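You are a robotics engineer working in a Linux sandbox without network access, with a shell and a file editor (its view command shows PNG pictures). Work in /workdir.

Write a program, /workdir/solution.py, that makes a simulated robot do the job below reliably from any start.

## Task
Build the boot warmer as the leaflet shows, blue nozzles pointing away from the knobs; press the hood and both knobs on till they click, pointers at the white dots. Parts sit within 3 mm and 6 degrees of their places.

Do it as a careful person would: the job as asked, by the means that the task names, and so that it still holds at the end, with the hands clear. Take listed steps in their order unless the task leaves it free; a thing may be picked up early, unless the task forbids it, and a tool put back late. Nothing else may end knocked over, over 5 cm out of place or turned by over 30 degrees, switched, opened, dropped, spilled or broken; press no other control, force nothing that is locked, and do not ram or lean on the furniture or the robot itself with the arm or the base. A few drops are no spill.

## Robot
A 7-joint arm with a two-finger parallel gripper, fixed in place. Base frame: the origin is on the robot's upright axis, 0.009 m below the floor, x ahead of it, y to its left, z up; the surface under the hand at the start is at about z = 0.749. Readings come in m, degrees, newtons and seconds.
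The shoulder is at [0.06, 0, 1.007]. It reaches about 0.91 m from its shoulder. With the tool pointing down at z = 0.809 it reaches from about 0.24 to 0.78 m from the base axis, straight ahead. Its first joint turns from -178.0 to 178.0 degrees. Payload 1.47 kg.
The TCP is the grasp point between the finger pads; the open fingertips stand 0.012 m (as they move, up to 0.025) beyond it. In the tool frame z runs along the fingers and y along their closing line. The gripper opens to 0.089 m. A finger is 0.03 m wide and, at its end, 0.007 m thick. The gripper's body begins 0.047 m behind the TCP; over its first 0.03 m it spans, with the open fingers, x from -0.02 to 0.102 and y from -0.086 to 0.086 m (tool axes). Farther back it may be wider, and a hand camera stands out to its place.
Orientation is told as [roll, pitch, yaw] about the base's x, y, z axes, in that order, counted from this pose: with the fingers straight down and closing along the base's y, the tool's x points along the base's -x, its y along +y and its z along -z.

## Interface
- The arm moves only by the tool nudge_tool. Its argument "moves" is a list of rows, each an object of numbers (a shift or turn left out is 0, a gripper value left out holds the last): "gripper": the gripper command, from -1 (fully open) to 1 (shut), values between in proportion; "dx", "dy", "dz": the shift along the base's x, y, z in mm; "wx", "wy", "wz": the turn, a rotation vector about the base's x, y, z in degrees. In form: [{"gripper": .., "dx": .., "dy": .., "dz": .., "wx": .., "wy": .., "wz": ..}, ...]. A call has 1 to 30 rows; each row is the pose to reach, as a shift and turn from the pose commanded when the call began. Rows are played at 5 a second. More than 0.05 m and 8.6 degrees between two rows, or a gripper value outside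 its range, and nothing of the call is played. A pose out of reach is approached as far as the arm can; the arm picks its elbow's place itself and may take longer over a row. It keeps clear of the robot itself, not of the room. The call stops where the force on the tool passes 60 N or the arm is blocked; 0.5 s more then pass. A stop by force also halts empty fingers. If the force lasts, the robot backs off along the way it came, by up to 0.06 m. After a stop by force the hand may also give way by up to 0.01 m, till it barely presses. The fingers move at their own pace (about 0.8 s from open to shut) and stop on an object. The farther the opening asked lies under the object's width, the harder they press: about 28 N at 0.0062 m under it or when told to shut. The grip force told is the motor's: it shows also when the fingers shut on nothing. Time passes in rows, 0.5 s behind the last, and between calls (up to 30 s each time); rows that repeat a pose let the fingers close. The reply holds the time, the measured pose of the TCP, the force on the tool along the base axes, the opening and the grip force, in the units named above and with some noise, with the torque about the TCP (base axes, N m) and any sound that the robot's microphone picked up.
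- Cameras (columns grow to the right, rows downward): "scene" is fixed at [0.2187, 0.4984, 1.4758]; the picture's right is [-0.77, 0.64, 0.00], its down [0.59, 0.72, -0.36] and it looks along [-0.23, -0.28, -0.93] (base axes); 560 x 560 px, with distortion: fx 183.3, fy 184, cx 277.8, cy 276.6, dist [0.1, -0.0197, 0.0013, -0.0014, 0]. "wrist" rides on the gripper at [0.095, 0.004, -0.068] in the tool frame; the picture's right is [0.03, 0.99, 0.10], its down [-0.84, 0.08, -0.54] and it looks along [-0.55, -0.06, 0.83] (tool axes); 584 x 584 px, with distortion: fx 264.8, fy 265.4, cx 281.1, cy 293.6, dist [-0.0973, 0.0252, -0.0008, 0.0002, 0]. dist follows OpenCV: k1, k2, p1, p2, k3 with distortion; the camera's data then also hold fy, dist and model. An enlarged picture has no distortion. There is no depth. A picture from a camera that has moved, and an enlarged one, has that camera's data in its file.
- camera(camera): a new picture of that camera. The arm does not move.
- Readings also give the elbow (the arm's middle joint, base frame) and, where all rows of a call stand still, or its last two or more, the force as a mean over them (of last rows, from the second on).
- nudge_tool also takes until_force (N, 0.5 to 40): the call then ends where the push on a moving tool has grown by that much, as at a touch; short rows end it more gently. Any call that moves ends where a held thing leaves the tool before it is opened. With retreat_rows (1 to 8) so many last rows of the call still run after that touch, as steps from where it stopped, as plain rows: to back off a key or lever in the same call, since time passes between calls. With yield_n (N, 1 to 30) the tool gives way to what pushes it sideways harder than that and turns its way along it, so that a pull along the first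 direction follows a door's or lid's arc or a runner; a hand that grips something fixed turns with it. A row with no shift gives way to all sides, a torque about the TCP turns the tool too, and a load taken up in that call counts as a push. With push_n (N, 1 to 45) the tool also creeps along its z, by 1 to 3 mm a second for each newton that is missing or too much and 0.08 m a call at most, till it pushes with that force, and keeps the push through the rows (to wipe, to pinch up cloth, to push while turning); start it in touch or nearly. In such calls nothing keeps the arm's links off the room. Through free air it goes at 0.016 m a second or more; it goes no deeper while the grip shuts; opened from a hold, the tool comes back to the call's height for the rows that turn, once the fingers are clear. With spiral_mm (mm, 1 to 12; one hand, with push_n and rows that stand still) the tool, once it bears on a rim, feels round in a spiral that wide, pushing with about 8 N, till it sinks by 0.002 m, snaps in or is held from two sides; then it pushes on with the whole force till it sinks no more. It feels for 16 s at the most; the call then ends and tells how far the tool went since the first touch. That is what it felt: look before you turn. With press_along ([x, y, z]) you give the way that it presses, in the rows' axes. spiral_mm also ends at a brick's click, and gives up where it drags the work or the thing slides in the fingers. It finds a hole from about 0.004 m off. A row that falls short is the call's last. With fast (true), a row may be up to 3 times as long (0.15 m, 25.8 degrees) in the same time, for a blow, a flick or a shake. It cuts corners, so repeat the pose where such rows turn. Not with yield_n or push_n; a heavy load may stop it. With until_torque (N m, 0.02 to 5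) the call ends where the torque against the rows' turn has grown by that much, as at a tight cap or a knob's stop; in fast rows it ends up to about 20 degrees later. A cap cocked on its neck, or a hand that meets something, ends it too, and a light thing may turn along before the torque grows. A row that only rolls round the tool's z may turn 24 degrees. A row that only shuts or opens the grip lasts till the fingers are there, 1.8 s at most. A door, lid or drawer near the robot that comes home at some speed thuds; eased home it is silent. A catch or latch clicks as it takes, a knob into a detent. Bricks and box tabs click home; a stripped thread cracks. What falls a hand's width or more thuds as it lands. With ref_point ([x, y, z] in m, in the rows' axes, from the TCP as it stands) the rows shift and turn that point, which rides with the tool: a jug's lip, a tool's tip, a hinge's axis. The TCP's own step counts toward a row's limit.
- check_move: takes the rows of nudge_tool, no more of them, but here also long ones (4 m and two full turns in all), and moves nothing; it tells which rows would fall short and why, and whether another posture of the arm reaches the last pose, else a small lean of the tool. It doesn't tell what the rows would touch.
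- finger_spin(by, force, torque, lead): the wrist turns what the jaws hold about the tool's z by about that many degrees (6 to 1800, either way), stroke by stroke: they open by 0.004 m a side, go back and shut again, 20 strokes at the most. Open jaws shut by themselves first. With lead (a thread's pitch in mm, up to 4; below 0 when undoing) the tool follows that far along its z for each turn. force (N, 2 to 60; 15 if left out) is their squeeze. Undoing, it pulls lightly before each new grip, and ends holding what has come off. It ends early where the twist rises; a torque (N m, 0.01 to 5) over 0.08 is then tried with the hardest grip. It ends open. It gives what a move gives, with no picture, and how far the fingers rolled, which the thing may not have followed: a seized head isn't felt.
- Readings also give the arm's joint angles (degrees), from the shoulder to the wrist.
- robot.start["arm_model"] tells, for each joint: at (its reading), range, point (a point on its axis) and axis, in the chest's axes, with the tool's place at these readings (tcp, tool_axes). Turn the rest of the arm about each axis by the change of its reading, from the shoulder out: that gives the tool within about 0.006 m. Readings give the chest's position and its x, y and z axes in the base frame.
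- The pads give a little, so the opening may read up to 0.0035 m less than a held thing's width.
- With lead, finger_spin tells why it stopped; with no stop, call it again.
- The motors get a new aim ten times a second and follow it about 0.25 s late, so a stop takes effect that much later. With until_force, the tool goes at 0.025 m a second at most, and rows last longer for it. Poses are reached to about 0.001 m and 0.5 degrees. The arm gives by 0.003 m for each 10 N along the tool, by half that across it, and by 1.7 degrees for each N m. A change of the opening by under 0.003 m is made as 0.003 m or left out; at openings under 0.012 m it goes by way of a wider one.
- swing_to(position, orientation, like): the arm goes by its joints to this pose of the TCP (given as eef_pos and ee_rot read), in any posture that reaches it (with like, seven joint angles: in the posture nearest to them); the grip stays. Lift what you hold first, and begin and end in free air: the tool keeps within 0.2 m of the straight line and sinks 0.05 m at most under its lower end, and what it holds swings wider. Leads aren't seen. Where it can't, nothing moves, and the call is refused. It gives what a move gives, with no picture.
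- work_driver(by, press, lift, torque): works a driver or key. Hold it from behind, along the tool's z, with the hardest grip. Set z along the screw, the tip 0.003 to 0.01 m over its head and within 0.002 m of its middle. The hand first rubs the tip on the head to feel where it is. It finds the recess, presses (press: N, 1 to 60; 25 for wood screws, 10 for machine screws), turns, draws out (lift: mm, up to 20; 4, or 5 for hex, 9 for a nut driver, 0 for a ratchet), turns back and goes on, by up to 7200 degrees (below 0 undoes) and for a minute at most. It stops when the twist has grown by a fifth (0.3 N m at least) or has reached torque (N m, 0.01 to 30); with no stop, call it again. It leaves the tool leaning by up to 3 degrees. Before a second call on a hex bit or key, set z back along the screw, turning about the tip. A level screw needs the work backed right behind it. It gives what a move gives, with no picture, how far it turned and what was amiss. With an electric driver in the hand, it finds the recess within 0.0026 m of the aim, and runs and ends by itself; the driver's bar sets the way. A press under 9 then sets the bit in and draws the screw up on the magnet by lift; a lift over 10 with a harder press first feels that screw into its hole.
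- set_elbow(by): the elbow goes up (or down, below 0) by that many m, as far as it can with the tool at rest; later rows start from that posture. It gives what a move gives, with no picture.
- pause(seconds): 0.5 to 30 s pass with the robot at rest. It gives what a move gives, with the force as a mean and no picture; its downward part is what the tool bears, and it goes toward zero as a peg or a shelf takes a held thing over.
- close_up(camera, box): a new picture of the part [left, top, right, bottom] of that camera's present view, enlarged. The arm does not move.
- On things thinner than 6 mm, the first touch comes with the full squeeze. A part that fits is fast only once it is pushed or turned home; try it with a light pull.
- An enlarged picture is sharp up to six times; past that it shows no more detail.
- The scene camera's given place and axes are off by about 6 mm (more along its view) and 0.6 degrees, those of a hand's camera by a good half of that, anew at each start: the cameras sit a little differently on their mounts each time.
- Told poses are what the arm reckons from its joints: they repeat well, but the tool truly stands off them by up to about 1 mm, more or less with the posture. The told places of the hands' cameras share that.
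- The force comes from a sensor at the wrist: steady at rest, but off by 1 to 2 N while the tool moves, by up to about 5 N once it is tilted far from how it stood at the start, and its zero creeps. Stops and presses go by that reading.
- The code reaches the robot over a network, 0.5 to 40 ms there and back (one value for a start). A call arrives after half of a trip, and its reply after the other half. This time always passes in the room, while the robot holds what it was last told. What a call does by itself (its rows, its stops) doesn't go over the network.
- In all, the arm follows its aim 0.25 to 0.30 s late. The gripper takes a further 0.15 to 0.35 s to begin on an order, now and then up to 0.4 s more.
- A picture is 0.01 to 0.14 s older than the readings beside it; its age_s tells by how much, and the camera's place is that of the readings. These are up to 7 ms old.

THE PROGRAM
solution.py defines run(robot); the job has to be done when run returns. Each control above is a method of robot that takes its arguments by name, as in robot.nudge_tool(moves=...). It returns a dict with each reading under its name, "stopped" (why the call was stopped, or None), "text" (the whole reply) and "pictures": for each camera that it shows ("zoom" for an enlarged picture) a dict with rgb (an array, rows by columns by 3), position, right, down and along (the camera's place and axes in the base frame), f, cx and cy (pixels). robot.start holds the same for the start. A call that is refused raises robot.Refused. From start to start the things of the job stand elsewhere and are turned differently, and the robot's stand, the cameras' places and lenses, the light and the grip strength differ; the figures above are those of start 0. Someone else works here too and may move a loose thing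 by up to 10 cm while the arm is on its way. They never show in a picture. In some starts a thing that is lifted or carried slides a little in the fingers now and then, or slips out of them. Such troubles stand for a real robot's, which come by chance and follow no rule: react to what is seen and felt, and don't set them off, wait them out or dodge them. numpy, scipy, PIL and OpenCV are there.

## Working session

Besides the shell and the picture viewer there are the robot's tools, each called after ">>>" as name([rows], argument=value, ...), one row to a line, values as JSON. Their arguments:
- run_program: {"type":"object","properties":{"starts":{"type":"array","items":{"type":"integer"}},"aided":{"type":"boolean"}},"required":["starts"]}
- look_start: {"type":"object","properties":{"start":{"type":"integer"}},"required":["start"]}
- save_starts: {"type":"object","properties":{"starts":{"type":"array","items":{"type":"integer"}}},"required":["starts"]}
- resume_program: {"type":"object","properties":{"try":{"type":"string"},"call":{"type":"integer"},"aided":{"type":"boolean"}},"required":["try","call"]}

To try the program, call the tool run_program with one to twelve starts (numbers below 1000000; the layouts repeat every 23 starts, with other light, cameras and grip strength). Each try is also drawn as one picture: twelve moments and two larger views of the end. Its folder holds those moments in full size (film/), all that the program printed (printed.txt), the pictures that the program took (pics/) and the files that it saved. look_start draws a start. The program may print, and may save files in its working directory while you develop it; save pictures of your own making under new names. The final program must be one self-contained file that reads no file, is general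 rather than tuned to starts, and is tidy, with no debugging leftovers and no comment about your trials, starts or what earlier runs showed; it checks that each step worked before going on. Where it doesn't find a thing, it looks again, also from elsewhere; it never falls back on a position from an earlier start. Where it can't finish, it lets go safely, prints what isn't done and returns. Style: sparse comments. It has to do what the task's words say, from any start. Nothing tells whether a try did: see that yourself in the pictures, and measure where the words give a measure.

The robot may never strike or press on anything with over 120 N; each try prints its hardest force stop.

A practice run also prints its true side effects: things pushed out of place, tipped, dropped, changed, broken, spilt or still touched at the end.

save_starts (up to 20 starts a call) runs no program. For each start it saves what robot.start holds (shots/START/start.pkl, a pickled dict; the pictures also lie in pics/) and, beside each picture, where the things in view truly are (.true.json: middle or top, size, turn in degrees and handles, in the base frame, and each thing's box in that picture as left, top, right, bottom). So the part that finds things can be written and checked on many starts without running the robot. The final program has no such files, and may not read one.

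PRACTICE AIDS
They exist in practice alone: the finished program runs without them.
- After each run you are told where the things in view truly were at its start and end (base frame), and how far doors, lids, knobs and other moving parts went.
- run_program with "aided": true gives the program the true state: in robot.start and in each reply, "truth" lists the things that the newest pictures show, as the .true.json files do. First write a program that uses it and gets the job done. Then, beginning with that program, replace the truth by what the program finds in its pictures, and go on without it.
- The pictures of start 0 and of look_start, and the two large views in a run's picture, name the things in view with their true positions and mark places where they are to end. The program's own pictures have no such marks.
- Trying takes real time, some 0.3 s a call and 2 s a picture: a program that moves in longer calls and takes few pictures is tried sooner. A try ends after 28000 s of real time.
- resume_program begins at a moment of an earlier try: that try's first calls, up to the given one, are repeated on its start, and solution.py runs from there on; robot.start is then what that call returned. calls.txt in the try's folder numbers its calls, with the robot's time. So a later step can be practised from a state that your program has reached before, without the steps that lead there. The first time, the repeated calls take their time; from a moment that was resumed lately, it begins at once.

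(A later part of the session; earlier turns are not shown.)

```bash
cd /workdir; sed -n 1,330p src/f_job.py
```

```text
# ---------------------------------------------------------------- the job

AWKWARD = 5.5           # from this cost on, a part is rather set down and gripped anew
HARDEST_PRESS = 50.0
SURE = 0.6              # from this match on, a part's place in the fingers is trusted
ASKEW = 4.5             # from this tilt on, a part counts as jammed on its seat


class Job:
    def __init__(self, robot):
        self.robot = robot
        self.arm = Arm(robot)
        self.kin = self.arm.kin
        self.camera = HandCamera(robot, self.arm)
        self.bench = Bench(self.kin)
        self.calibrated = False
        self.held = None
        self.grip = None        # the tool's pose in the held part's frame
        self.misses = 0         # vain approaches to the seat with this grip
        self.doubted = set()    # seats whose part once showed poorly in the fingers
        self.pressed = set()    # seats whose parts were heard or felt to go home

    # ---- getting about

    def load(self):
        if not self.arm.holding:
            return NO_LOAD
        return apply(sized(np.linalg.inv(self.grip), self.held.scale), self.held.kind.skin[::3])

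    def travel(self, goal):
        arm, boxes, load = self.arm, hand_boxes(self.arm.opening), self.load()
        now, then = lowest(np.array([arm.tool, goal]), boxes, load) - self.bench.level
        if arm.holding and now < 2 * LIFT < then:
            arm.move(self.bench.inland(arm.tool, goal, boxes, load), 0.02)
        if np.linalg.norm((arm.tool - goal)[:2, 3]) > 0.012 or np.linalg.norm(turn_between(arm.tool, goal)) > 6:
            (*up, top), sweep, (over, *down) = self.bench.route(arm.tool, arm.joints, goal, boxes, load)
            path = np.array([top, *self.kin.forward(sweep[3:-1:3])[0], over])
            if arm.holding:
                path = self.bench.lowered(path, (arm.tool, goal), boxes, load)
            for pose in (*up, path[0]):
                arm.move(pose)
            self.cross(path[1:], sweep[-1])
            for pose in down:
                arm.move(pose)
        arm.move(goal, **{'until_force': 8} if arm.holding or then < OVER_PARTS else {})
        arm.rest()

    def cross(self, path, joints):
        """Takes the hand along the path; where there is room, an empty hand swings into the posture with these joint angles."""
        def may_swing(margin):
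            return not arm.holding and self.bench.swing_room(arm.joints, joints, hand_boxes(arm.opening)) > margin

        arm = self.arm
        if may_swing(AMPLE):
            arm.swing(joints)
        elif arm.follow(path, 0.03) or "robot's body" in str(arm.stopped):
            if abs(arm.joints - joints).max() > 8 and may_swing(0.008):
                arm.swing(joints)
        if arm.stopped or distance(arm.tool, path[-1]) > 0.02:
            raise Trouble('the arm was held up on its way')

    def views_from(self, poses, points=None):
        """Yields a view from each of the poses that can be reached."""
        for pose, joints in self.kin.reachable(list(poses)):
            if self.bench.clearance(pose[None], joints[None], hand_boxes(self.arm.opening), load=self.load())[0] > 0.025:
                with contextlib.suppress(NoWay):
                    self.travel(pose)
                    yield self.camera.look(points)

    def lookout(self, radius, bearing):
        height, bearing = self.bench.level + 0.37 + 0.08 * self.arm.holding, min(bearing, BESIDE_MAST - 2)
        return frame(self.kin.point_at(radius, bearing, height), tool_axes(bearing + 180, -28))

    # ---- finding things

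    def search_base(self):
        scene = View(self.robot.camera(camera='scene')['pictures']['scene'])
        sweep = self.views_from(self.lookout(0.44, bearing) for bearing in (60, 20, -20, -60, -100, 0, 40, 100))
        for view in itertools.chain([scene], sweep):
            found = spot_base(view, self.bench.level)
            if found:
                self.bench.base, self.bench.scale = found
                return
        raise Trouble('the base is not in sight')

    def survey(self, variation):
        """Looks over the whole table and renews what is known of it."""
        bench = self.bench
        if not self.calibrated:
            self.search_base()
        bearing = self.kin.polar(bench.base[:3, 3])[1] + 9 * variation
        side = np.sign(wrap(self.kin.polar(self.arm.tool[:3, 3])[1] - bearing)) or 1
        ring = ((0.4, 50), (0.34, 17), (0.34, -17), (0.4, -50), (0.54, -35), (0.5, 0), (0.54, 35))
        stations = ([self.lookout(r + 0.04 * (variation + out), bearing + side * b) for out in range(3)] for r, b in ring)
        views = [view for poses in stations for view in itertools.islice(self.views_from(poses), 1)]
        if len(views) < 2:
            self.arm.follow([shifted(self.arm.tool, 0.04 * (UP + unit(self.kin.shoulder - self.arm.tool[:3, 3])))], 0.005, until_force=6)
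            raise Trouble('there is no way to a place from which to look')
        self.locate_base(views)
        for some in (views[-3:], views[:-3]):
            leaflet = spot_leaflet(some, bench.places(0.012, 0.4, 1.1, 70))
            if leaflet is not None:
                bench.leaflet = leaflet
                break
        if not self.calibrated:
            views += self.calibrate(views)
        self.review(views)
        self.locate_parts(views)

    def locate_base(self, views):
        bench = self.bench
        shape = assembly(bench.filled, casing=True)
        nearest = sorted(views, key=lambda view: distance(view.pose, bench.base))[:3]
        scales = [bench.scale] if self.calibrated else np.arange(0.91, 1.13, 0.03)
        for radius, turns in ((0.03, (-3, 0, 3)), (0.14, range(-44, 45, 4))):
            shifts, options = disc(radius, 0.005), []
            for turn, scale in itertools.product(turns, scales):
                pose = bench.base @ upright((0, 0, 0), turn)
                scores = sum(scan(view, BASE, sized(pose, scale), shifts, 0.005) for view in nearest)
                options.append((scores.max(), shifted(pose, shifts[scores.argmax()]), scale))
            _, pose, scale = max(options, key=lambda option: option[0])
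            if self.adopt_base(views, shape, pose, scale, 8):
                return
        raise Trouble('the base is not where it was')

    def adopt_base(self, views, shape, pose, scale, reach):
        """Refines the base's pose and, until they are known, its size and the camera's mounting error."""
        def models(x):
            model = sized(slide(pose, x), scale * (1 + x[4] / 100))
            return [view.pose @ np.linalg.inv(offset(x[5:])) @ view.inverse @ model for view in views]

        doubt = 1e-3 if self.calibrated else 1
        x = align(shape, views, models, np.r_[10, 10, 12 * doubt, 3, np.array([4, 4, 4, 8, 0.5, 0.5, 0.5]) * doubt], reach)
        fit, seen = np.transpose([support(view, shape, model, MM) for view, model in zip(views, models(x))])
        if fit @ seen < 0.4 * seen.sum():
            return False
        bench = self.bench
        bench.base, bench.scale = slide(pose, x), scale * (1 + x[4] / 100)
        bench.level = bench.base[2, 3]
        self.camera.error = self.camera.error @ offset(x[5:])
        for view in views:
            view.correct(self.camera.error)
        return True

    def calibrate(self, views):
        """Views the base from near and from several sides, which shows how the camera sits on the hand."""
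        bench = self.bench
        middle = bench.on_base((0, 0, DECK))
        inward = self.kin.polar(middle)[1] + 180
        stations = ((100, 5, 0.24), (50, -45, 0.23), (0, 5, 0.22), (0, -50, 0.24), (-50, -45, 0.23), (-100, 5, 0.24))
        near = list(self.views_from(self.camera.aimed_at(middle, inward + turn, *rest) for turn, *rest in stations))
        if len(near) < 2 or not all(self.adopt_base(views + near, shape, bench.base, bench.scale, reach)
                                    for shape, reach in ((BASE, 8), (assembly(), 2))):
            raise Trouble('the base does not show clearly')
        around = bench.on_base(np.r_[spokes(40) * (220, 150, 0), spokes(40) * (300, 170, 0)])
        tones = np.vstack([view.at(view.tone, view.project(around))[view.sees(around)] for view in views])
        self.camera.warmth = np.median(tones[:, 0] - tones[:, 2])
        for view in views + near:
            view.warmth = self.camera.warmth
        self.calibrated = True
        return near

    def review(self, views):
        """Opens each seat again whose part is no longer as it should be."""
        bench, sound = self.bench, set()
        for seat in bench.filled[::-1]:
            column = seat[1][:2]
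            if column in sound or self.in_place(seat, views) or self.in_place(seat, self.close_views(bench.seated(seat))):
                sound.add(column)
            else:
                bench.filled.remove(seat)

    def in_place(self, seat, views):
        bench = self.bench
        part = bench.seated(seat)
        self.mask_before(views, part, [bench.seated(other) for other in bench.filled if other[1][:2] != seat[1][:2]])
        part.fit_turned(views, (1, 1, 1, 0.3, 0.3, 6), 2 * MM)
        return part.match(views, MM) > 0.45 and abs(part.error(bench.seat_pose(seat))[2]) < 4.5

    def locate_parts(self, views):
        bench = self.bench
        wanted = [seat[0] for seat in SEATS if seat not in bench.filled]
        if self.arm.holding:
            wanted.remove(self.held.kind)
        built = [bench.seated(seat).skin for seat in bench.filled]
        places = bench.places(0.004, 0.18, 1.0, 80)
        table = self.table_top(views, places)
        self.mask(views, built + [bench.on_base(BASE_SKIN)])
        candidates = [found for kind in dict.fromkeys(wanted)
                      for found in sightings(views, kind, bench.scale, places, [np.eye(3)], wanted.count(kind) + 4)]
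        bench.loose, missing = choose(candidates, wanted, 0.6)
        for part in bench.loose:
            if part.kind in KNOBS:
                part.pose = part.pointer(views)[1]
        bench.footings += [part.middle for part in bench.loose] + list(bench.on_base(grid((-150, 150), (-85, 85), [0])))
        deck = bench.on_base(grid(np.arange(-150, 151, 4), np.arange(-84, 85, 4), [DECK]))
        for kind in missing:
            self.mask(views, built + [part.skin for part in bench.loose])
            seats = bench.on_base([seat[1] + rise * UP for seat in SEATS if seat[0] is kind and seat not in bench.filled
                                   for rise in range(0, kind.entry + 3, 3)])
            beside = table[KDTree(bench.obstacles()).query(table, distance_upper_bound=0.1)[0] < 0.6 * kind.height * MM]
            searches = ((np.r_[table, deck, seats], lying(kind)),
                        (np.vstack(seats[:, None] + disc(0.018, 0.003)), [rotation(y=tip) for tip in (7, 14, 22)]),
                        (deck + 0.016 * UP, lying(kind)),
                        (np.r_[beside, deck][::2], leaning(kind)))
            for found in itertools.chain([candidates], (sightings(views, kind, bench.scale, *search, 8) for search in searches)):
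                if self.confirm(kind, found):
                    break

    def mask(self, views, bodies):
        for view in views:
            view.correct(self.camera.error)
            for points in bodies:
                view.cover(points)

    def mask_before(self, views, part, others):
        for view in views:
            far = np.linalg.norm(part.middle - view.eye)
            self.mask([view], [other.skin for other in others if np.linalg.norm(other.middle - view.eye) < far])

    def table_top(self, views, places):
        """Those of the places that have wood near them; spots with bare wood all round are noted as footings."""
        bench = self.bench
        spots = bench.places(0.01, 0.18, 1.0, 80)
        grey, seen = np.sum([view.shows('grey', spots) for view in views], 0)
        wood = (grey < 0.5 * seen)[KDTree(spots).query(spots, 140)[1]].mean(1)
        bench.footings += list(spots[(wood > 0.97) & (np.linalg.norm(spots - bench.base[:3, 3], axis=1) < 0.45)][::5])
        known = np.vstack([spots[wood > 0.4], bench.base[:3, 3], *bench.footings])
        return places[KDTree(known).query(places)[0] < 0.2]

    def close_views(self, part):
        inward = self.kin.polar(part.middle)[1] + 180
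        stations = [(turn, lean, far) for far in (0.25, 0.36) for turn, lean in ((70, 0), (0, -10), (-70, 0), (0, -60), (40, -45), (-40, -45))]
        poses = (self.camera.aimed_at(part.middle, inward + turn, *rest) for turn, *rest in stations)
        return list(itertools.islice(self.views_from(poses, part.skin), 3))

    def confirm(self, kind, candidates):
        """Takes a closer look at the likeliest candidates for a part that is missing."""
        bench = self.bench
        fresh = [(match, part) for match, part in candidates if bench.has_room_for(part)]
        for part in choose(fresh, [kind] * 2, 0.4)[0]:
            views = self.close_views(part)
            if views:
                self.mask_before(views, part, bench.parts())
                part.fit(views, FREE, 3 * MM)
                part.orient(views, FREE)
                if part.match(views, 0.5 * MM) > 0.5 and bench.has_room_for(part):
                    bench.loose.append(part)
                    return True
        return False

    # ---- picking

    def seat_for(self, kind):
        """The farthest seat of the present step that takes this kind of part, or None."""
        seats = [seat for seat in self.open_seats() if seat[0] is kind]
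        return max(seats, key=lambda seat: self.kin.polar(self.bench.on_base(seat[1]))[0], default=None)

    def grip_for(self, part):
        """A grip that takes the part to its seat, or else to a place where it can be gripped anew."""
        return best_way(self.bench, part, self.seat_for(part.kind), lambda way: plan_grip(self.bench, part, way), AWKWARD)[1]

    def due_parts(self):
        """The parts for the present step: fallen ones first, then those that are hardest to reach."""
        parts = [part for part in self.bench.loose if self.seat_for(part.kind)]
        return sorted(parts, key=lambda part: -(part.tilt // 20) - 20 * part.pose[2, 3] - self.kin.polar(part.middle)[0])

    def next_part(self):
        """A part to take and its grip: one that is due, or else one that is in the way of such a part."""
        def first(parts):
            return next(((part, grip) for part, grip in zip(parts, map(self.grip_for, parts)) if grip is not None), None)

        found = first(self.due_parts())
        for part in self.due_parts():
            if found:
                break
            cost, start, by = plan_shove(self.bench, part)
            if cost > NO_GRIP_YET:
                near = [other for other in self.bench.loose if 0 < distance(other.pose, part.pose) < 0.2 and not other.restaged]
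                found = first(sorted(near, key=lambda other: distance(other.pose, part.pose)))
            if start is not None and not found:
                self.shove(part, start, by)
                raise Trouble(f'the {part.kind.name} had to be pushed into the open')
        if not found:
            raise Trouble(f'found no {self.open_seats()[0][0].name} that can be taken')
        return found

    def shove(self, part, start, by):
        arm = self.arm
        arm.set_opening(0)
        self.travel(shifted(start, STAND_OFF * UP))
        if arm.follow([start], 0.005, until_force=6):
            arm.follow([shifted(start, by)], 0.005, until_force=8)
            part.pose = shifted(part.pose, (arm.tool - start)[:3, 3])
            arm.shift(-0.004 * unit(by))
        arm.move(shifted(arm.tool, STAND_OFF * UP), 0.012)

    def inspect(self, part):
        views = [self.camera.look(part.skin)]
        part.slide_onto(views, [part.pose], disc(0.008, 0.001))
        part.fit(views, STANDING, 1.5 * MM)
        part.orient(views, STANDING)
        if part.match(views, 0.6 * MM) < 0.45:
            raise Trouble(f'the {part.kind.name} is not where it was')

    def take(self, part, grip, replan):
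        """Looks at the part from close by and shuts the fingers on it."""
        arm = self.arm
        arm.set_opening(width_of(part) + FINGER_PLAY)
        for _ in range(3):
            before = part.pose
            self.travel(backed_off(part.pose @ grip))
            self.inspect(part)
            if distance(before, part.pose) < 0.003 and np.linalg.norm(turn_between(before, part.pose)) < 6:
                break
            grip = replan()
            if grip is None:
                raise Trouble(f'the {part.kind.name} cannot be gripped')
        else:
            raise Trouble(f'the {part.kind.name} does not keep still')
        arm.move(backed_off(part.pose @ grip))
        if not arm.follow([part.pose @ grip], 0.005, until_force=8):
            self.back_off()
            raise Trouble(f'the hand met something at the {part.kind.name}')
        arm.nudge([{'gripper': 1}])
        if abs(arm.opening - width_of(part) + 0.002) > 0.006:
            arm.set_opening(max(arm.opening, width_of(part)) + FINGER_PLAY)
            self.back_off()
            raise Trouble(f'the fingers missed the {part.kind.name}')
        arm.holding = part.handled = True
```

```bash
cd /workdir; sed -n 330,611p src/f_job.py; cat dev/log.sh; cat dev/dbg.py; cat dev/ev.py
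```

```text
        arm.holding = part.handled = True
        self.bench.loose.remove(part)
        self.held, self.grip, self.misses = part, grip, 0

    def pick(self):
        part, grip = self.next_part()
        self.take(part, grip, lambda: self.grip_for(part))
        self.arm.move(shifted(self.arm.tool, LIFT * UP), 0.008)

    def back_off(self):
        self.arm.move(backed_off(self.arm.tool), 0.012)

    def release(self, fall=0.0):
        """Opens the fingers and draws them off the part, which sinks by fall."""
        arm = self.arm
        self.held.pose = shifted(self.held_pose(), -fall * UP)
        self.bench.loose.append(self.held)
        hooked = self.held.kind is BOOT and fall > 0.002 and abs(self.grip[1, 1]) > 0.4     # a finger lies under its mouth
        roomy = hooked and np.isfinite(self.bench.rate(arm.tool[None], hand_boxes(FULL_OPENING, arm.opening), self.held)[0])
        arm.set_opening(FULL_OPENING if roomy else arm.opening + FINGER_PLAY)
        if hooked:
            arm.shift((fall + 0.003) * (arm.tool[:3, 2] / arm.tool[2, 2] - UP))
        self.back_off()

    # ---- placing

    def held_pose(self):
        return self.arm.tool @ np.linalg.inv(self.grip)

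    def measure_grip(self, view):
        """Sees how the part sits in the fingers, where it may have slid or tipped; returns how sure that is."""
        def fitted(x, z, tip, spin):
            guess = Part(part.kind, pads @ offset((x, 0, z, 0, tip, 0)) @ in_pads @ upright((0, 0, 0), spin), part.scale)
            guess.fit([view], (1.5, 0.7, 2, 1.5, 3, 3), 2 * MM, tool[:3, :3])
            change = np.linalg.inv(pads) @ guess.pose @ np.linalg.inv(in_pads)
            doubt = np.linalg.norm(np.r_[change[:3, 3] * (12, 0, 6), turn_between(np.eye(4), change)[1] / 150])
            return guess.match([view], 0.4 * MM) - min(doubt, 0.15), guess.pose

        part, tool = self.held, self.arm.tool
        pads = tool @ frame((0, 0, 0.012))
        in_pads = np.linalg.inv(pads) @ self.held_pose()
        options = [fitted(*start) for start in grid([0], (0, 4, 8, 12), [0], spins_to_try(part.kind))]
        if max(merit for merit, _ in options) < 0.8:
            options += [fitted(*start) for start in grid((-4, 0, 4), (-1, 2, 6, 10), (-16, -8, -3, 3, 8, 16), [0])]
        _, part.pose = max(options, key=lambda option: option[0])
        self.grip = np.linalg.inv(part.pose) @ tool
        return part.match([view], 0.4 * MM)

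    def measure_seat(self, seat, views):
        bench = self.bench
        self.mask(views, [self.held.skin])
        shape, pivot = assembly(bench.filled), bench.seat_pose(seat)
        base = sized(np.linalg.inv(pivot) @ bench.base, bench.scale)
        x = align(shape, views, lambda x: [pivot @ offset(x) @ base] * len(views), (2, 2, 0.3, 0.05, 0.05, 0.5), 6)
        if agreement(views, shape, pivot @ offset(x) @ base, 0.6 * MM) < 0.35:
            raise Trouble('the base is not where it was')
        return pivot @ offset(x)

    def aim(self, goal):
        """The tool pose that puts the held part at the goal; a round part keeps its spin."""
        if not self.held.kind.keyed:
            goal = goal @ upright((0, 0, 0), heading(self.held_pose()[:3, 0] @ goal[:3, :3]))
        return goal @ self.grip

    def deliver(self):
        bench, part = self.bench, self.held
        seat = self.seat_for(part.kind) if self.misses < 2 else None
        way, end = best_way(bench, part, seat, lambda way: plan_end(bench, part, self.grip, way), AWKWARD - 2)
        if not way:
            raise Trouble(f'there was no room for the {part.kind.name}')
        return self.place(end, seat) if way.final else self.put_down(end)

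    def put_down(self, end):
        arm, part = self.arm, self.held
        self.travel(shifted(end @ self.grip, HOVER * UP))
        part.pose = self.held_pose()
        self.measure_grip(self.camera.look(part.skin))
        down = self.aim(end)
        if arm.follow([shifted(down, 0.008 * UP)], 0.005, until_force=6):
            arm.follow([shifted(down, -0.002 * UP)], 0.001, until_force=4)
        part.restaged, part.pose = True, self.held_pose()
        self.release(min(part.skin[:, 2].min() - self.bench.level, 0.01))

    def place(self, end, seat):
        arm, part = self.arm, self.held
        entry = part.kind.entry * part.scale * MM
        short = round(distance(end, self.bench.seat_pose(seat)), 4)
        self.travel(shifted(end @ self.grip, (entry + HOVER - short) * UP))
        part.pose = expected = self.held_pose()
        views = [self.camera.look(np.r_[part.skin, self.bench.on_base(seat[1] + 25 * spokes(8))]), self.camera.look()]
        sure = self.measure_grip(views[0]) > SURE - 0.15 * (seat in self.doubted)
        if not sure or np.linalg.norm(turn_between(part.pose, expected)) > 25:
            self.doubted.add(seat)
            raise Trouble(f'the {part.kind.name} hangs loose in the fingers')
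        if distance(part.pose, expected) > 0.004 or np.linalg.norm(turn_between(part.pose, expected)) > 5:
            self.misses += 0.5
            return      # it has moved in the fingers, so the way to the seat is planned again
        goal = self.measure_seat(seat, views)
        home = self.aim(goal)
        ready = shifted(home, (entry + 0.004) * UP)
        arm.move(ready, 0.005, until_force=8)
        arm.settle(ready, np.linalg.inv(self.grip)[:3, 3])
        if self.insert(home, goal, short):
            self.release(short)
            self.pressed = self.pressed | {seat} if arm.clicked else self.pressed - {seat}
            self.secure(part, seat, goal)
        else:
            self.misses += 1
            arm.move(shifted(ready, HOVER * UP), 0.01)

    def insert(self, home, goal, short):
        """Feels the held part onto its seat, as far as the grip can push it or short of that; False if it misses."""
        def rise():
            return self.held_pose()[2, 3] - goal[2, 3] - short

        arm, kind = self.arm, self.held.kind
        rim = (kind.entry - 1.8) * self.held.scale * MM - short
        idle, arm.clicked = arm.force, False
        if arm.follow([shifted(home, (short or -0.009) * UP)], 0.002, until_force=5) and not short:
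            return False
        for feel_round in (False, True):
            if feel_round:
                arm.nudge([{'dz': 0}] * 3, push_n=9, spiral_mm=3, press_along=[0, 0, -1])
            if rise() > (3 if kind.clicks else 1) * MM:
                arm.press(idle, rise() + 0.002, 12, lambda push: (short or push > 3) and rise() < MM)
            if rise() < rim:
                return True
        return False

    def secure(self, part, seat, goal):
        """Checks a part that stands on its seat, and presses or turns it till it is right."""
        for _ in range(5):
            self.measure_seated(part, goal)
            _, rise, turn = part.error(goal)
            proud = seat not in self.pressed and (part.kind.clicks or rise > 0.0015)
            if not part.stands_on(goal):
                return
            if part.tilt > ASKEW:
                self.turn_on_seat(part, goal)
            elif proud and part.kind is BOOT:
                return
            elif proud:
                if self.press_home(part, goal):
                    self.pressed.add(seat)
            elif abs(turn) > 3.2:
                pops = self.arm.pops
                self.turn_on_seat(part, goal)
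                if self.arm.pops > pops:
                    self.pressed.discard(seat)
            else:
                self.bench.loose.remove(part)
                self.bench.filled.append(seat)
                return

    def measure_seated(self, part, goal):
        views = [self.camera.look(np.r_[part.skin, Part(part.kind, goal, part.scale).skin])]
        askew = Part(part.kind, part.pose, part.scale)
        askew.fit(views, (1, 1, 2, 4, 4, 6), 1.5 * MM)
        start = goal @ upright((0, 0, 0), heading(part.pose[:3, 0] @ goal[:3, :3]))
        part.slide_onto(views, [start], np.arange(0, part.kind.entry + 4, 0.5)[:, None] * MM * UP)
        part.fit_turned(views, (0.3, 0.3, 2, 1, 1, 6), 1.5 * MM)
        if askew.match(views, 0.6 * MM) > part.match(views, 0.6 * MM) + 0.15:
            part.pose = askew.pose
        if part.match(views, 0.6 * MM) < 0.4:
            raise Trouble(f'the {part.kind.name} is not on its seat')

    def press_home(self, part, goal):
        """Presses on the part's top with shut fingers; True once it has clicked or is felt to be home."""
        arm, kind = self.arm, part.kind
        above = (kind.height * part.scale * MM + fingertip(0)) * UP
        poses = np.array([frame(goal[:3, 3] + above, tool_axes(*way)) for way in grid(np.arange(0, 360, 15), (0, -12, -24))])
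        costs = self.bench.rate(poses, hand_boxes(0), part) + 40 * (1 + poses[:, 2, 2])
        if not np.isfinite(costs).any():
            raise Trouble(f'there is no room to press the {kind.name}')
        home = poses[costs.argmin()]

        def rise():
            return arm.tool[2, 3] - home[2, 3]

        start = shifted(home, (part.pose[2, 3] - goal[2, 3] + 0.005) * UP)
        self.travel(shifted(start, 0.015 * UP))
        arm.set_opening(0)
        arm.move(start, 0.005)
        idle, arm.clicked = arm.force, False
        arm.follow([shifted(home, -0.004 * UP)], 0.0015, until_force=5)
        push = arm.press(idle, rise() + 0.003, HARDEST_PRESS, lambda push: arm.clicked if kind.clicks else push > 8 and rise() < 0.3 * MM)
        done = arm.clicked if kind.clicks and push < HARDEST_PRESS - 5 else rise() < 0.0024
        self.back_off()
        return done

    def turn_on_seat(self, part, goal):
        """Grips a part on its seat, rights it and turns it the right way."""
        def grip():
            return plan_grip(self.bench, part, Way([goal], 0, keyed=True))[1]

        first = grip()
        if first is None:
            raise Trouble(f'there is no room to turn the {part.kind.name}')
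        self.take(part, first, grip)
        self.measure_grip(self.camera.look(part.skin))
        _, rise, turn = part.error(goal)
        end = shifted(goal, rise * UP) if part.tilt > ASKEW else part.pose @ upright((0, 0, 0), -turn)
        self.arm.follow([self.aim(end @ upright((0, 0, 0), angle)) for angle in spaced(turn, 0.0, 2)], 0.001)
        self.release()

    # ---- the whole

    def open_seats(self):
        """The seats of the first step that isn't complete."""
        return next(filter(None, ([seat for seat in step if seat not in self.bench.filled] for step in STEPS)), [])

    def advance(self):
        """Takes one part a step further."""
        if not self.arm.holding:
            for seat, part in itertools.product(self.open_seats(), self.bench.loose):
                goal = self.bench.seat_pose(seat)
                if part.kind is seat[0] and part.stands_on(goal) and not part.handled and self.close_views(part):
                    part.handled = True
                    return self.secure(part, seat, goal)
            self.pick()
        self.deliver()

    def build(self):
        """Works till a survey finds every seat filled, or till nothing is gained any more."""
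        known, best, setbacks, tries = False, 0, 0, 0
        while setbacks < 8 and tries < 18:
            try:
                if not known or not self.open_seats():
                    self.let_go()
                    self.survey((0, 0, 1, -1)[setbacks % 4])
                    known = True
                    if not self.open_seats():
                        return
                self.advance()
            except (Trouble, self.robot.Refused) as trouble:
                print(f'Looking again: {trouble}.')
                known, setbacks = False, setbacks + 1
            tries += 1
            if len(self.bench.filled) > best:
                best, setbacks, tries = len(self.bench.filled), 0, 0

    def let_go(self):
        """Sets the held part down as it hangs in the fingers: on a bare place, or else on what is under it."""
        arm, bench, part = self.arm, self.bench, self.held
        if not arm.holding:
            return
        part.pose = self.held_pose()
        if self.measure_grip(self.camera.look(part.skin)) < SURE:
            part.pose = frame(apply(arm.tool, fingertip(arm.opening) * UP), DOWN_AXES)      # at worst, it dangles
            self.grip = np.linalg.inv(part.pose) @ arm.tool
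        boxes = working_boxes(part)
        foot = np.r_[part.middle[:2], lowest(arm.tool[None], boxes, self.load())[0] - 0.01]
        under = np.r_[foot[:2], bench.level]
        if bench.room_at(under[None], part)[0] < 0.04 or np.isinf(bench.rate(shifted(arm.tool, under - foot)[None], boxes)[0]):
            for spot in bench.free_spots(part):
                poses = frame(spot) @ SPINS @ shifted(arm.tool, -foot)
                costs = bench.rate(poses, boxes)
                if np.isfinite(costs).any():
                    with contextlib.suppress(NoWay):
                        self.travel(shifted(poses[costs.argmin()], LIFT * UP))
                        break
        depth = lowest(arm.tool[None], boxes, NO_LOAD)[0] - bench.level - 0.003
        arm.follow([shifted(arm.tool, -depth * UP)], 0.003, until_force=4)
        self.release()

    def withdraw(self):
        for radius in (0.4, 0.34, 0.46):
            try:
                self.let_go()
                return self.travel(self.lookout(radius, self.kin.polar(self.arm.tool[:3, 3])[1]))
            except (Trouble, self.robot.Refused) as trouble:
                print(f'While withdrawing: {trouble}.')


def run(robot):
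    job = Job(robot)
    try:
        job.build()
    finally:
        job.withdraw()
    left = [seat[0].name for seat in SEATS if seat not in job.bench.filled]
    print(f'Not fitted: {", ".join(left)}.' if left else 'The boot warmer is built.')
#!/bin/bash
# usage: log.sh run [before] [after] [pattern]
grep -v '^ *$' /workdir/runs/*$1/printed.txt | grep -v 'adopt\|locate_parts\|  review\|measure_seat ' | sed -E 's/ \[[0-9]s\]$//; s/ +/ /g; s/(choose) ([a-z]{2}[0-9.]+ )+/\1 .. /' | grep -B${2:-3} -A${3:-3} -E "${4:-Looking|While|REFUSED|Traceback}" | cut -c1-170 | uniq


# ---- dev instrumentation
import pickle, time, traceback, sys, re
np.set_printoptions(precision=2, suppress=True, linewidth=170)
LOG = []; EV = []; J = {}
class Tap:
    def __init__(s, r): s.r = r; s.start = r.start; s.Refused = r.Refused; s.n = 0; s.t = 0; s.truth = r.start.get('truth')
    def __getattr__(s, name):
        def f(**kw):
            s.n += 1
            try: r = getattr(s.r, name)(**kw)
            except s.Refused as e: print('  REFUSED', s.n, name, e); raise
            s.t = r.get('time_s', s.t); s.truth = r.get('truth') or s.truth
            if 'eef_pos' in r:
                opts = {k: v for k, v in kw.items() if k not in ('moves', 'position', 'orientation', 'like', 'press_along')}
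                extra = ' | '.join(l for l in r['text'].split('\n') if l and not re.match(r'(time_s|eef_pos|ee_rot|force|mean force|wrist_torque|opening|gripper_force|joint|elbow|chest|stops so)', l))
                LOG.append((s.n, name, opts, {k: v for k, v in r.items() if k not in ('pictures', 'truth')}))
                if r['stopped'] and opts.get('until_force', 8) > 6 or 'push_n' in opts or re.search('heard|sound|click|thud|short', extra):
                    print('    #%d t%.0f %s p%s F%s o%.1f %s' % (s.n, s.t, opts, np.array(r['eef_pos']) * 1e3, np.array(r.get('mean force', r['force'])), r['opening'] * 1e3, re.sub('; the commanded.*','',extra).replace('the force on the tool changed by as much as was asked','touch')[:200]))
            return r
        return f
_vi = View.__init__
def vi(self, picture, *a, **k):
    _vi(self, picture, *a, **k); self.picture = picture; self.n = J['tap'].n if J else 0
View.__init__ = vi
def pack(o):
    if isinstance(o, View): return ('VIEW', dict(o.picture, rgb=cv2.imencode('.png', o.picture['rgb'])[1]), np.linalg.inv(o.told) @ o.pose, o.hand, o.warmth, o.n)
    if isinstance(o, Part): return ('PART', o.kind.name, o.pose.copy(), o.scale)
    if isinstance(o, Kind): return ('KIND', o.name)
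    if isinstance(o, (list, tuple)): return type(o)(pack(x) for x in o)
    return o
def state():
    j = J['job']; b = j.bench
    return pack([b.base, b.scale, b.level, b.leaflet, list(b.loose), list(b.filled), list(b.footings), j.held, j.grip, j.arm.tool, j.arm.joints, j.arm.opening, j.arm.holding])
_look = HandCamera.look
def look(self, *a, **k):
    v = _look(self, *a, **k); EV.append((sys._getframe(1).f_code.co_name, pack(v), state(), J['tap'].truth)); J['view'] = v; return v
HandCamera.look = look
def six(a, b):
    d = np.linalg.inv(a) @ b; return np.r_[d[:3, 3] / MM, turn_between(np.eye(4), d)]
def hook(cls, name, before=None, after=None):
    f = getattr(cls, name, None)
    if f is None: return
    def g(self, *a, **k):
        t = time.process_time(); m = before(self, *a) if before else None; r = None
        try:
            r = f(self, *a, **k); return r
        finally:
            if after:
                o = after(self, m, r, *a)
                if o is not None: print('  %s #%d %s [%.0fs]' % (name, J['tap'].n, o, time.process_time() - t))
    setattr(cls, name, g)
_ag = agreement
def agreement(*a): J['ag'] = _ag(*a); return J['ag']
_ch = choose
def choose(c, w, l):
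    r = _ch(c, w, l); print('  choose', ' '.join('%s%s%.2f' % (p.kind.name.split()[p.kind in (PIPE, FILTER, HOOD)][:2], '' if p.tilt < 20 else '~', m) for m, p in c if p in r[0]) + ' miss ' + str([k.name for k in r[1]]) + ' next ' + ' '.join('%s%.2f' % (p.kind.name[:6], m) for m, p in sorted(c, key=lambda x: -x[0]) if m > .33 and not any(p.overlaps(o) for o in r[0]))[:70]); return r
hook(Job, 'adopt_base', None, lambda s, m, r, *a: '%s base %s yaw %.1f s %.4f err %s n%d' % (r, s.bench.base[:3, 3] * 1e3, heading(s.bench.base[:3, 0]), s.bench.scale, six(np.eye(4), s.camera.error), len(a[0])))
hook(Job, 'locate_parts', None, lambda s, m, r, *a: 'loose %d filled %d' % (len(s.bench.loose), len(s.bench.filled)) + (' NO LEAFLET' if s.bench.leaflet is None else ''))
hook(Job, 'confirm', None, lambda s, m, r, k, c: '%s %s %s' % (k.name, r, r and ('at %s tilt %.0f m%.2f' % (s.bench.loose[-1].middle * 1e3, s.bench.loose[-1].tilt, J['ag']))))
hook(Job, 'next_part', None, lambda s, m, r, *a: r and '== %s r%.2f b%.0f tilt %.0f%s t%.0f' % (r[0].kind.name, *s.kin.polar(r[0].middle), np.degrees(np.arctan2(-r[1][2, 0], -r[1][2, 2])), 'M' * int(abs(r[1][2, 1]) > .05), J['tap'].t))
hook(Job, 'inspect', lambda s, p: p.pose, lambda s, m, r, p: '%s m%.2f' % (six(m, p.pose), J['ag']))
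hook(Job, 'measure_grip', lambda s, *a: s.grip, lambda s, m, r, v: '%s m%.2f' % (-six(m, s.grip), s.held.match([v], .4 * MM)))
hook(Job, 'measure_seat', lambda s, seat, v: s.bench.seat_pose(seat), lambda s, m, r, seat, v: '%s %s m%.2f' % (seat[1], r is not None and six(m, r), J['ag']))
hook(Job, 'insert', None, lambda s, m, r, home, goal, short: '%s foot %s click %s q%s' % (r, six(goal, s.held_pose())[:3], s.arm.clicked, s.arm.joints.round()))
hook(Job, 'measure_seated', None, lambda s, m, r, p, g: '%s %s tilt %.1f m%.2f' % (p.kind.name, np.array(p.error(g)) * (1e3, 1e3, 1), p.tilt, J['ag']))
hook(Job, 'press_home', None, lambda s, m, r, p, g: '%s click %s' % (r, s.arm.clicked))
hook(Arm, 'press', lambda s, *a: s.tool[2, 3], lambda s, m, r, *a: 'F %s sank %.1f of %.1f' % (r and round(r), (m - s.tool[2, 3]) * 1e3, a[1] * 1e3))
for name in ('turn_on_seat', 'shove', 'let_go', 'make_room'): hook(Job, name, None, lambda s, m, r, *a: str(r))
hook(Job, 'put_down', None, lambda s, m, r, e: 'at %s tilt %.0f' % (s.held.middle * 1e3, s.held.tilt))
_er = Part.error
def er(p, g): J['er'] = _er(p, g); return J['er']
Part.error = er
hook(Job, 'in_place', None, lambda s, m, r, seat, v: J.setdefault('rv', []).append('%s%s%.2f/%.0f' % (seat[0].name[:2], '' if r else '!', J['ag'], J['er'][2])))
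hook(Job, 'review', None, lambda s, m, r, v: ' '.join(J.pop('rv', [])) or None)
def run(robot):
    J['tap'] = tap = Tap(robot); J['job'] = job = Job(tap); t = time.process_time()
    for f in (job.build, job.withdraw):
        try: f()
        except Exception: traceback.print_exc(file=sys.stdout)
    pickle.dump(({k: v for k, v in robot.start.items() if k != 'pictures'}, EV, LOG, state()), open('ev.pkl', 'wb'))
    try: v = verdict(job)
    except Exception as e: v = 'no verdict %r' % e
    print(' ' * 2500 + '\nEND filled %d calls %d t %.0f cpu %.0f | %s | %s' % (len(job.bench.filled), tap.n, tap.t, time.process_time() - t, v, '; '.join(J['tr'])[:300]))
def ti(self, *a): J.setdefault('tr', []).append(str(a[0]).replace('the ', '')[:34]); Exception.__init__(self, *a)
Trouble.__init__ = ti
def verdict(job):
    J.setdefault('tr', [])
    if not J['tap'].truth: return ''
    T = [x for e in EV[-7:] for x in e[3]]; b = [x for x in T if x['name'] == 'blower base'][-1]; s = b['size'][0] / .3
    def tpose(x):
        P = upright(np.r_[x['centre'][:2], x['foot_top_z'][0]], x['yaw']); return P @ frame((0, -.0114 * s, 0)) if x['name'] == 'boot nozzle' else P
    out = []; worst = np.zeros(3)
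    for k, place in SEATS:
        g = tpose(b) @ frame(np.array(place) * s * MM); c = [six(g, tpose(x)) for x in T if x['name'] == k.name]
        if not c: out.append(k.name + ' unseen'); continue
        e = min(c, key=lambda e: np.linalg.norm(e[:3])); e = np.array([np.hypot(*e[:2]), e[2], e[5] * k.keyed]); worst = np.maximum(worst, abs(e))
        if (abs(e) > (2.4, 2, 3)).any(): out.append('%s %s' % (k.name, e))
    return 'worst %s %s' % (worst, ' '.join(out)[:90])
exec(open('/workdir/dev/off.py').read())
def unpack(o):
    if isinstance(o,tuple) and o and isinstance(o[0],str):
        if o[0]=='VIEW':
            p=dict(o[1],rgb=cv2.imdecode(o[1]['rgb'],1)); v=View(p,o[2],o[3],o[4]); v.rgb=p['rgb']; v.n=o[5]; v.err=o[2]; return v
        if o[0]=='PART': return Part(KN[o[1]],o[2],o[3])
        if o[0]=='KIND': return KN[o[1]]
    if isinstance(o,(list,tuple)): return type(o)(unpack(x) for x in o)
    return o
class Fake:
    Refused=Exception
    def __init__(s,st): s.start=st
def six(a,b):
    d=np.linalg.inv(a)@b; return np.r_[d[:3,3]/MM,turn_between(np.eye(4),d)]
class Run:
    def __init__(s,name):
        s.dir=sorted(glob.glob(f'/workdir/runs/*{name}'))[-1]; s.st,s.EV,s.LOG,s.end=pickle.load(open(s.dir+'/ev.pkl','rb'))
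        w=json.load(open(s.dir+'/pics/000_wrist.json')); w['rgb']=cv2.imread(s.dir+'/pics/000_wrist.png'); w['dist']=np.array(w['dist']); s.st['pictures']={'wrist':w}
    def view(s,i): return unpack(s.EV[i][1])
    def job(s,i):
        j=Job(Fake(s.st)); b=j.bench
        b.base,b.scale,b.level,b.leaflet,b.loose,b.filled,b.footings,j.held,j.grip,j.arm.tool,j.arm.joints,j.arm.opening,j.arm.holding=unpack(s.EV[i][2] if i is not None else s.end)
        e=s.EV[-1 if i is None else i][1]; j.camera.error=e[2]; j.camera.warmth=e[4]; j.calibrated=len(b.footings)>0; return j
    def idx(s,tag): return [i for i,e in enumerate(s.EV) if e[0]==tag]
    def at(s,n): return [i for i,e in enumerate(s.EV) if e[1][5]<=n][-1]
```

```bash
cd /workdir; ls runs | tail -12; dev/log.sh 027_start97 6 2 | head -120
```

```text
026_start92
026_start93
026_start94
026_start95
027_start100
027_start101
027_start102
027_start95
027_start96
027_start97
027_start98
027_start99
 inspect #522 [-0.05 -0.42 0.1 -0.01 -0.09 -0.24] m0.84
 measure_grip #534 [-0.08 0.42 -1.42 0.94 4.28 -4.07] m0.75
 measure_grip #538 [ 0.56 0.07 1.31 -0.1 -2.89 0.11] m0.80
 insert #544 True foot [ 0.15 0.42 -0.4 ] click False q[ 9. 31. 20. 71. -7. 88. -157.]
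 measure_seated #547 boot nozzle [ 0.34 0.49 -0.1 ] tilt 0.3 m0.79
 next_part #547 == boot nozzle r0.67 b18 tilt -20 t795
Looking again: there is no clear way.
 let_go #547 None
 choose .. miss [] next 
 next_part #599 == boot nozzle r0.67 b18 tilt -20 t871
Looking again: there is no clear way.
 let_go #599 None
 choose .. miss [] next 
 next_part #650 == boot nozzle r0.67 b18 tilt -20 t938
Looking again: there is no clear way.
 let_go #650 None
 choose miss ['boot nozzle'] next boot n0.59
 choose .. miss ['boot nozzle'] next 
 confirm #690 boot nozzle True at [695.73 204.89 790.92] tilt 0 m0.90
 next_part #690 == boot nozzle r0.67 b18 tilt -20 t1002
Looking again: there is no clear way.
 let_go #690 None
 choose miss ['boot nozzle'] next boot n0.58
 choose .. miss ['boot nozzle'] next 
 confirm #745 boot nozzle True at [695.71 205.17 790.84] tilt 0 m0.90
 next_part #745 == boot nozzle r0.67 b18 tilt -20 t1080
Looking again: there is no clear way.
 let_go #745 None
 choose miss ['boot nozzle'] next boot n0.56
 choose .. miss ['boot nozzle'] next 
 confirm #800 boot nozzle True at [695.74 205.25 790.85] tilt 0 m0.90
 next_part #800 == boot nozzle r0.67 b18 tilt -20 t1158
Looking again: there is no clear way.
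 let_go #800 None
 choose .. miss [] next 
 shove #861 None
Looking again: the boot nozzle had to be pushed into the open.
 let_go #861 None
 choose .. miss [] next 
 shove #922 None
Looking again: the boot nozzle had to be pushed into the open.
 let_go #922 None
While withdrawing: there is no clear way.
 let_go #922 None
While withdrawing: there is no clear way.
 let_go #922 None
While withdrawing: there is no clear way.
END filled 14 calls 922 t 1391 cpu 363 | worst [214.26 1.69 0. ] boot nozzle [214.26 1.19 0. ] | there is no clear way; there is no clear way; there is no clear way; ther
```

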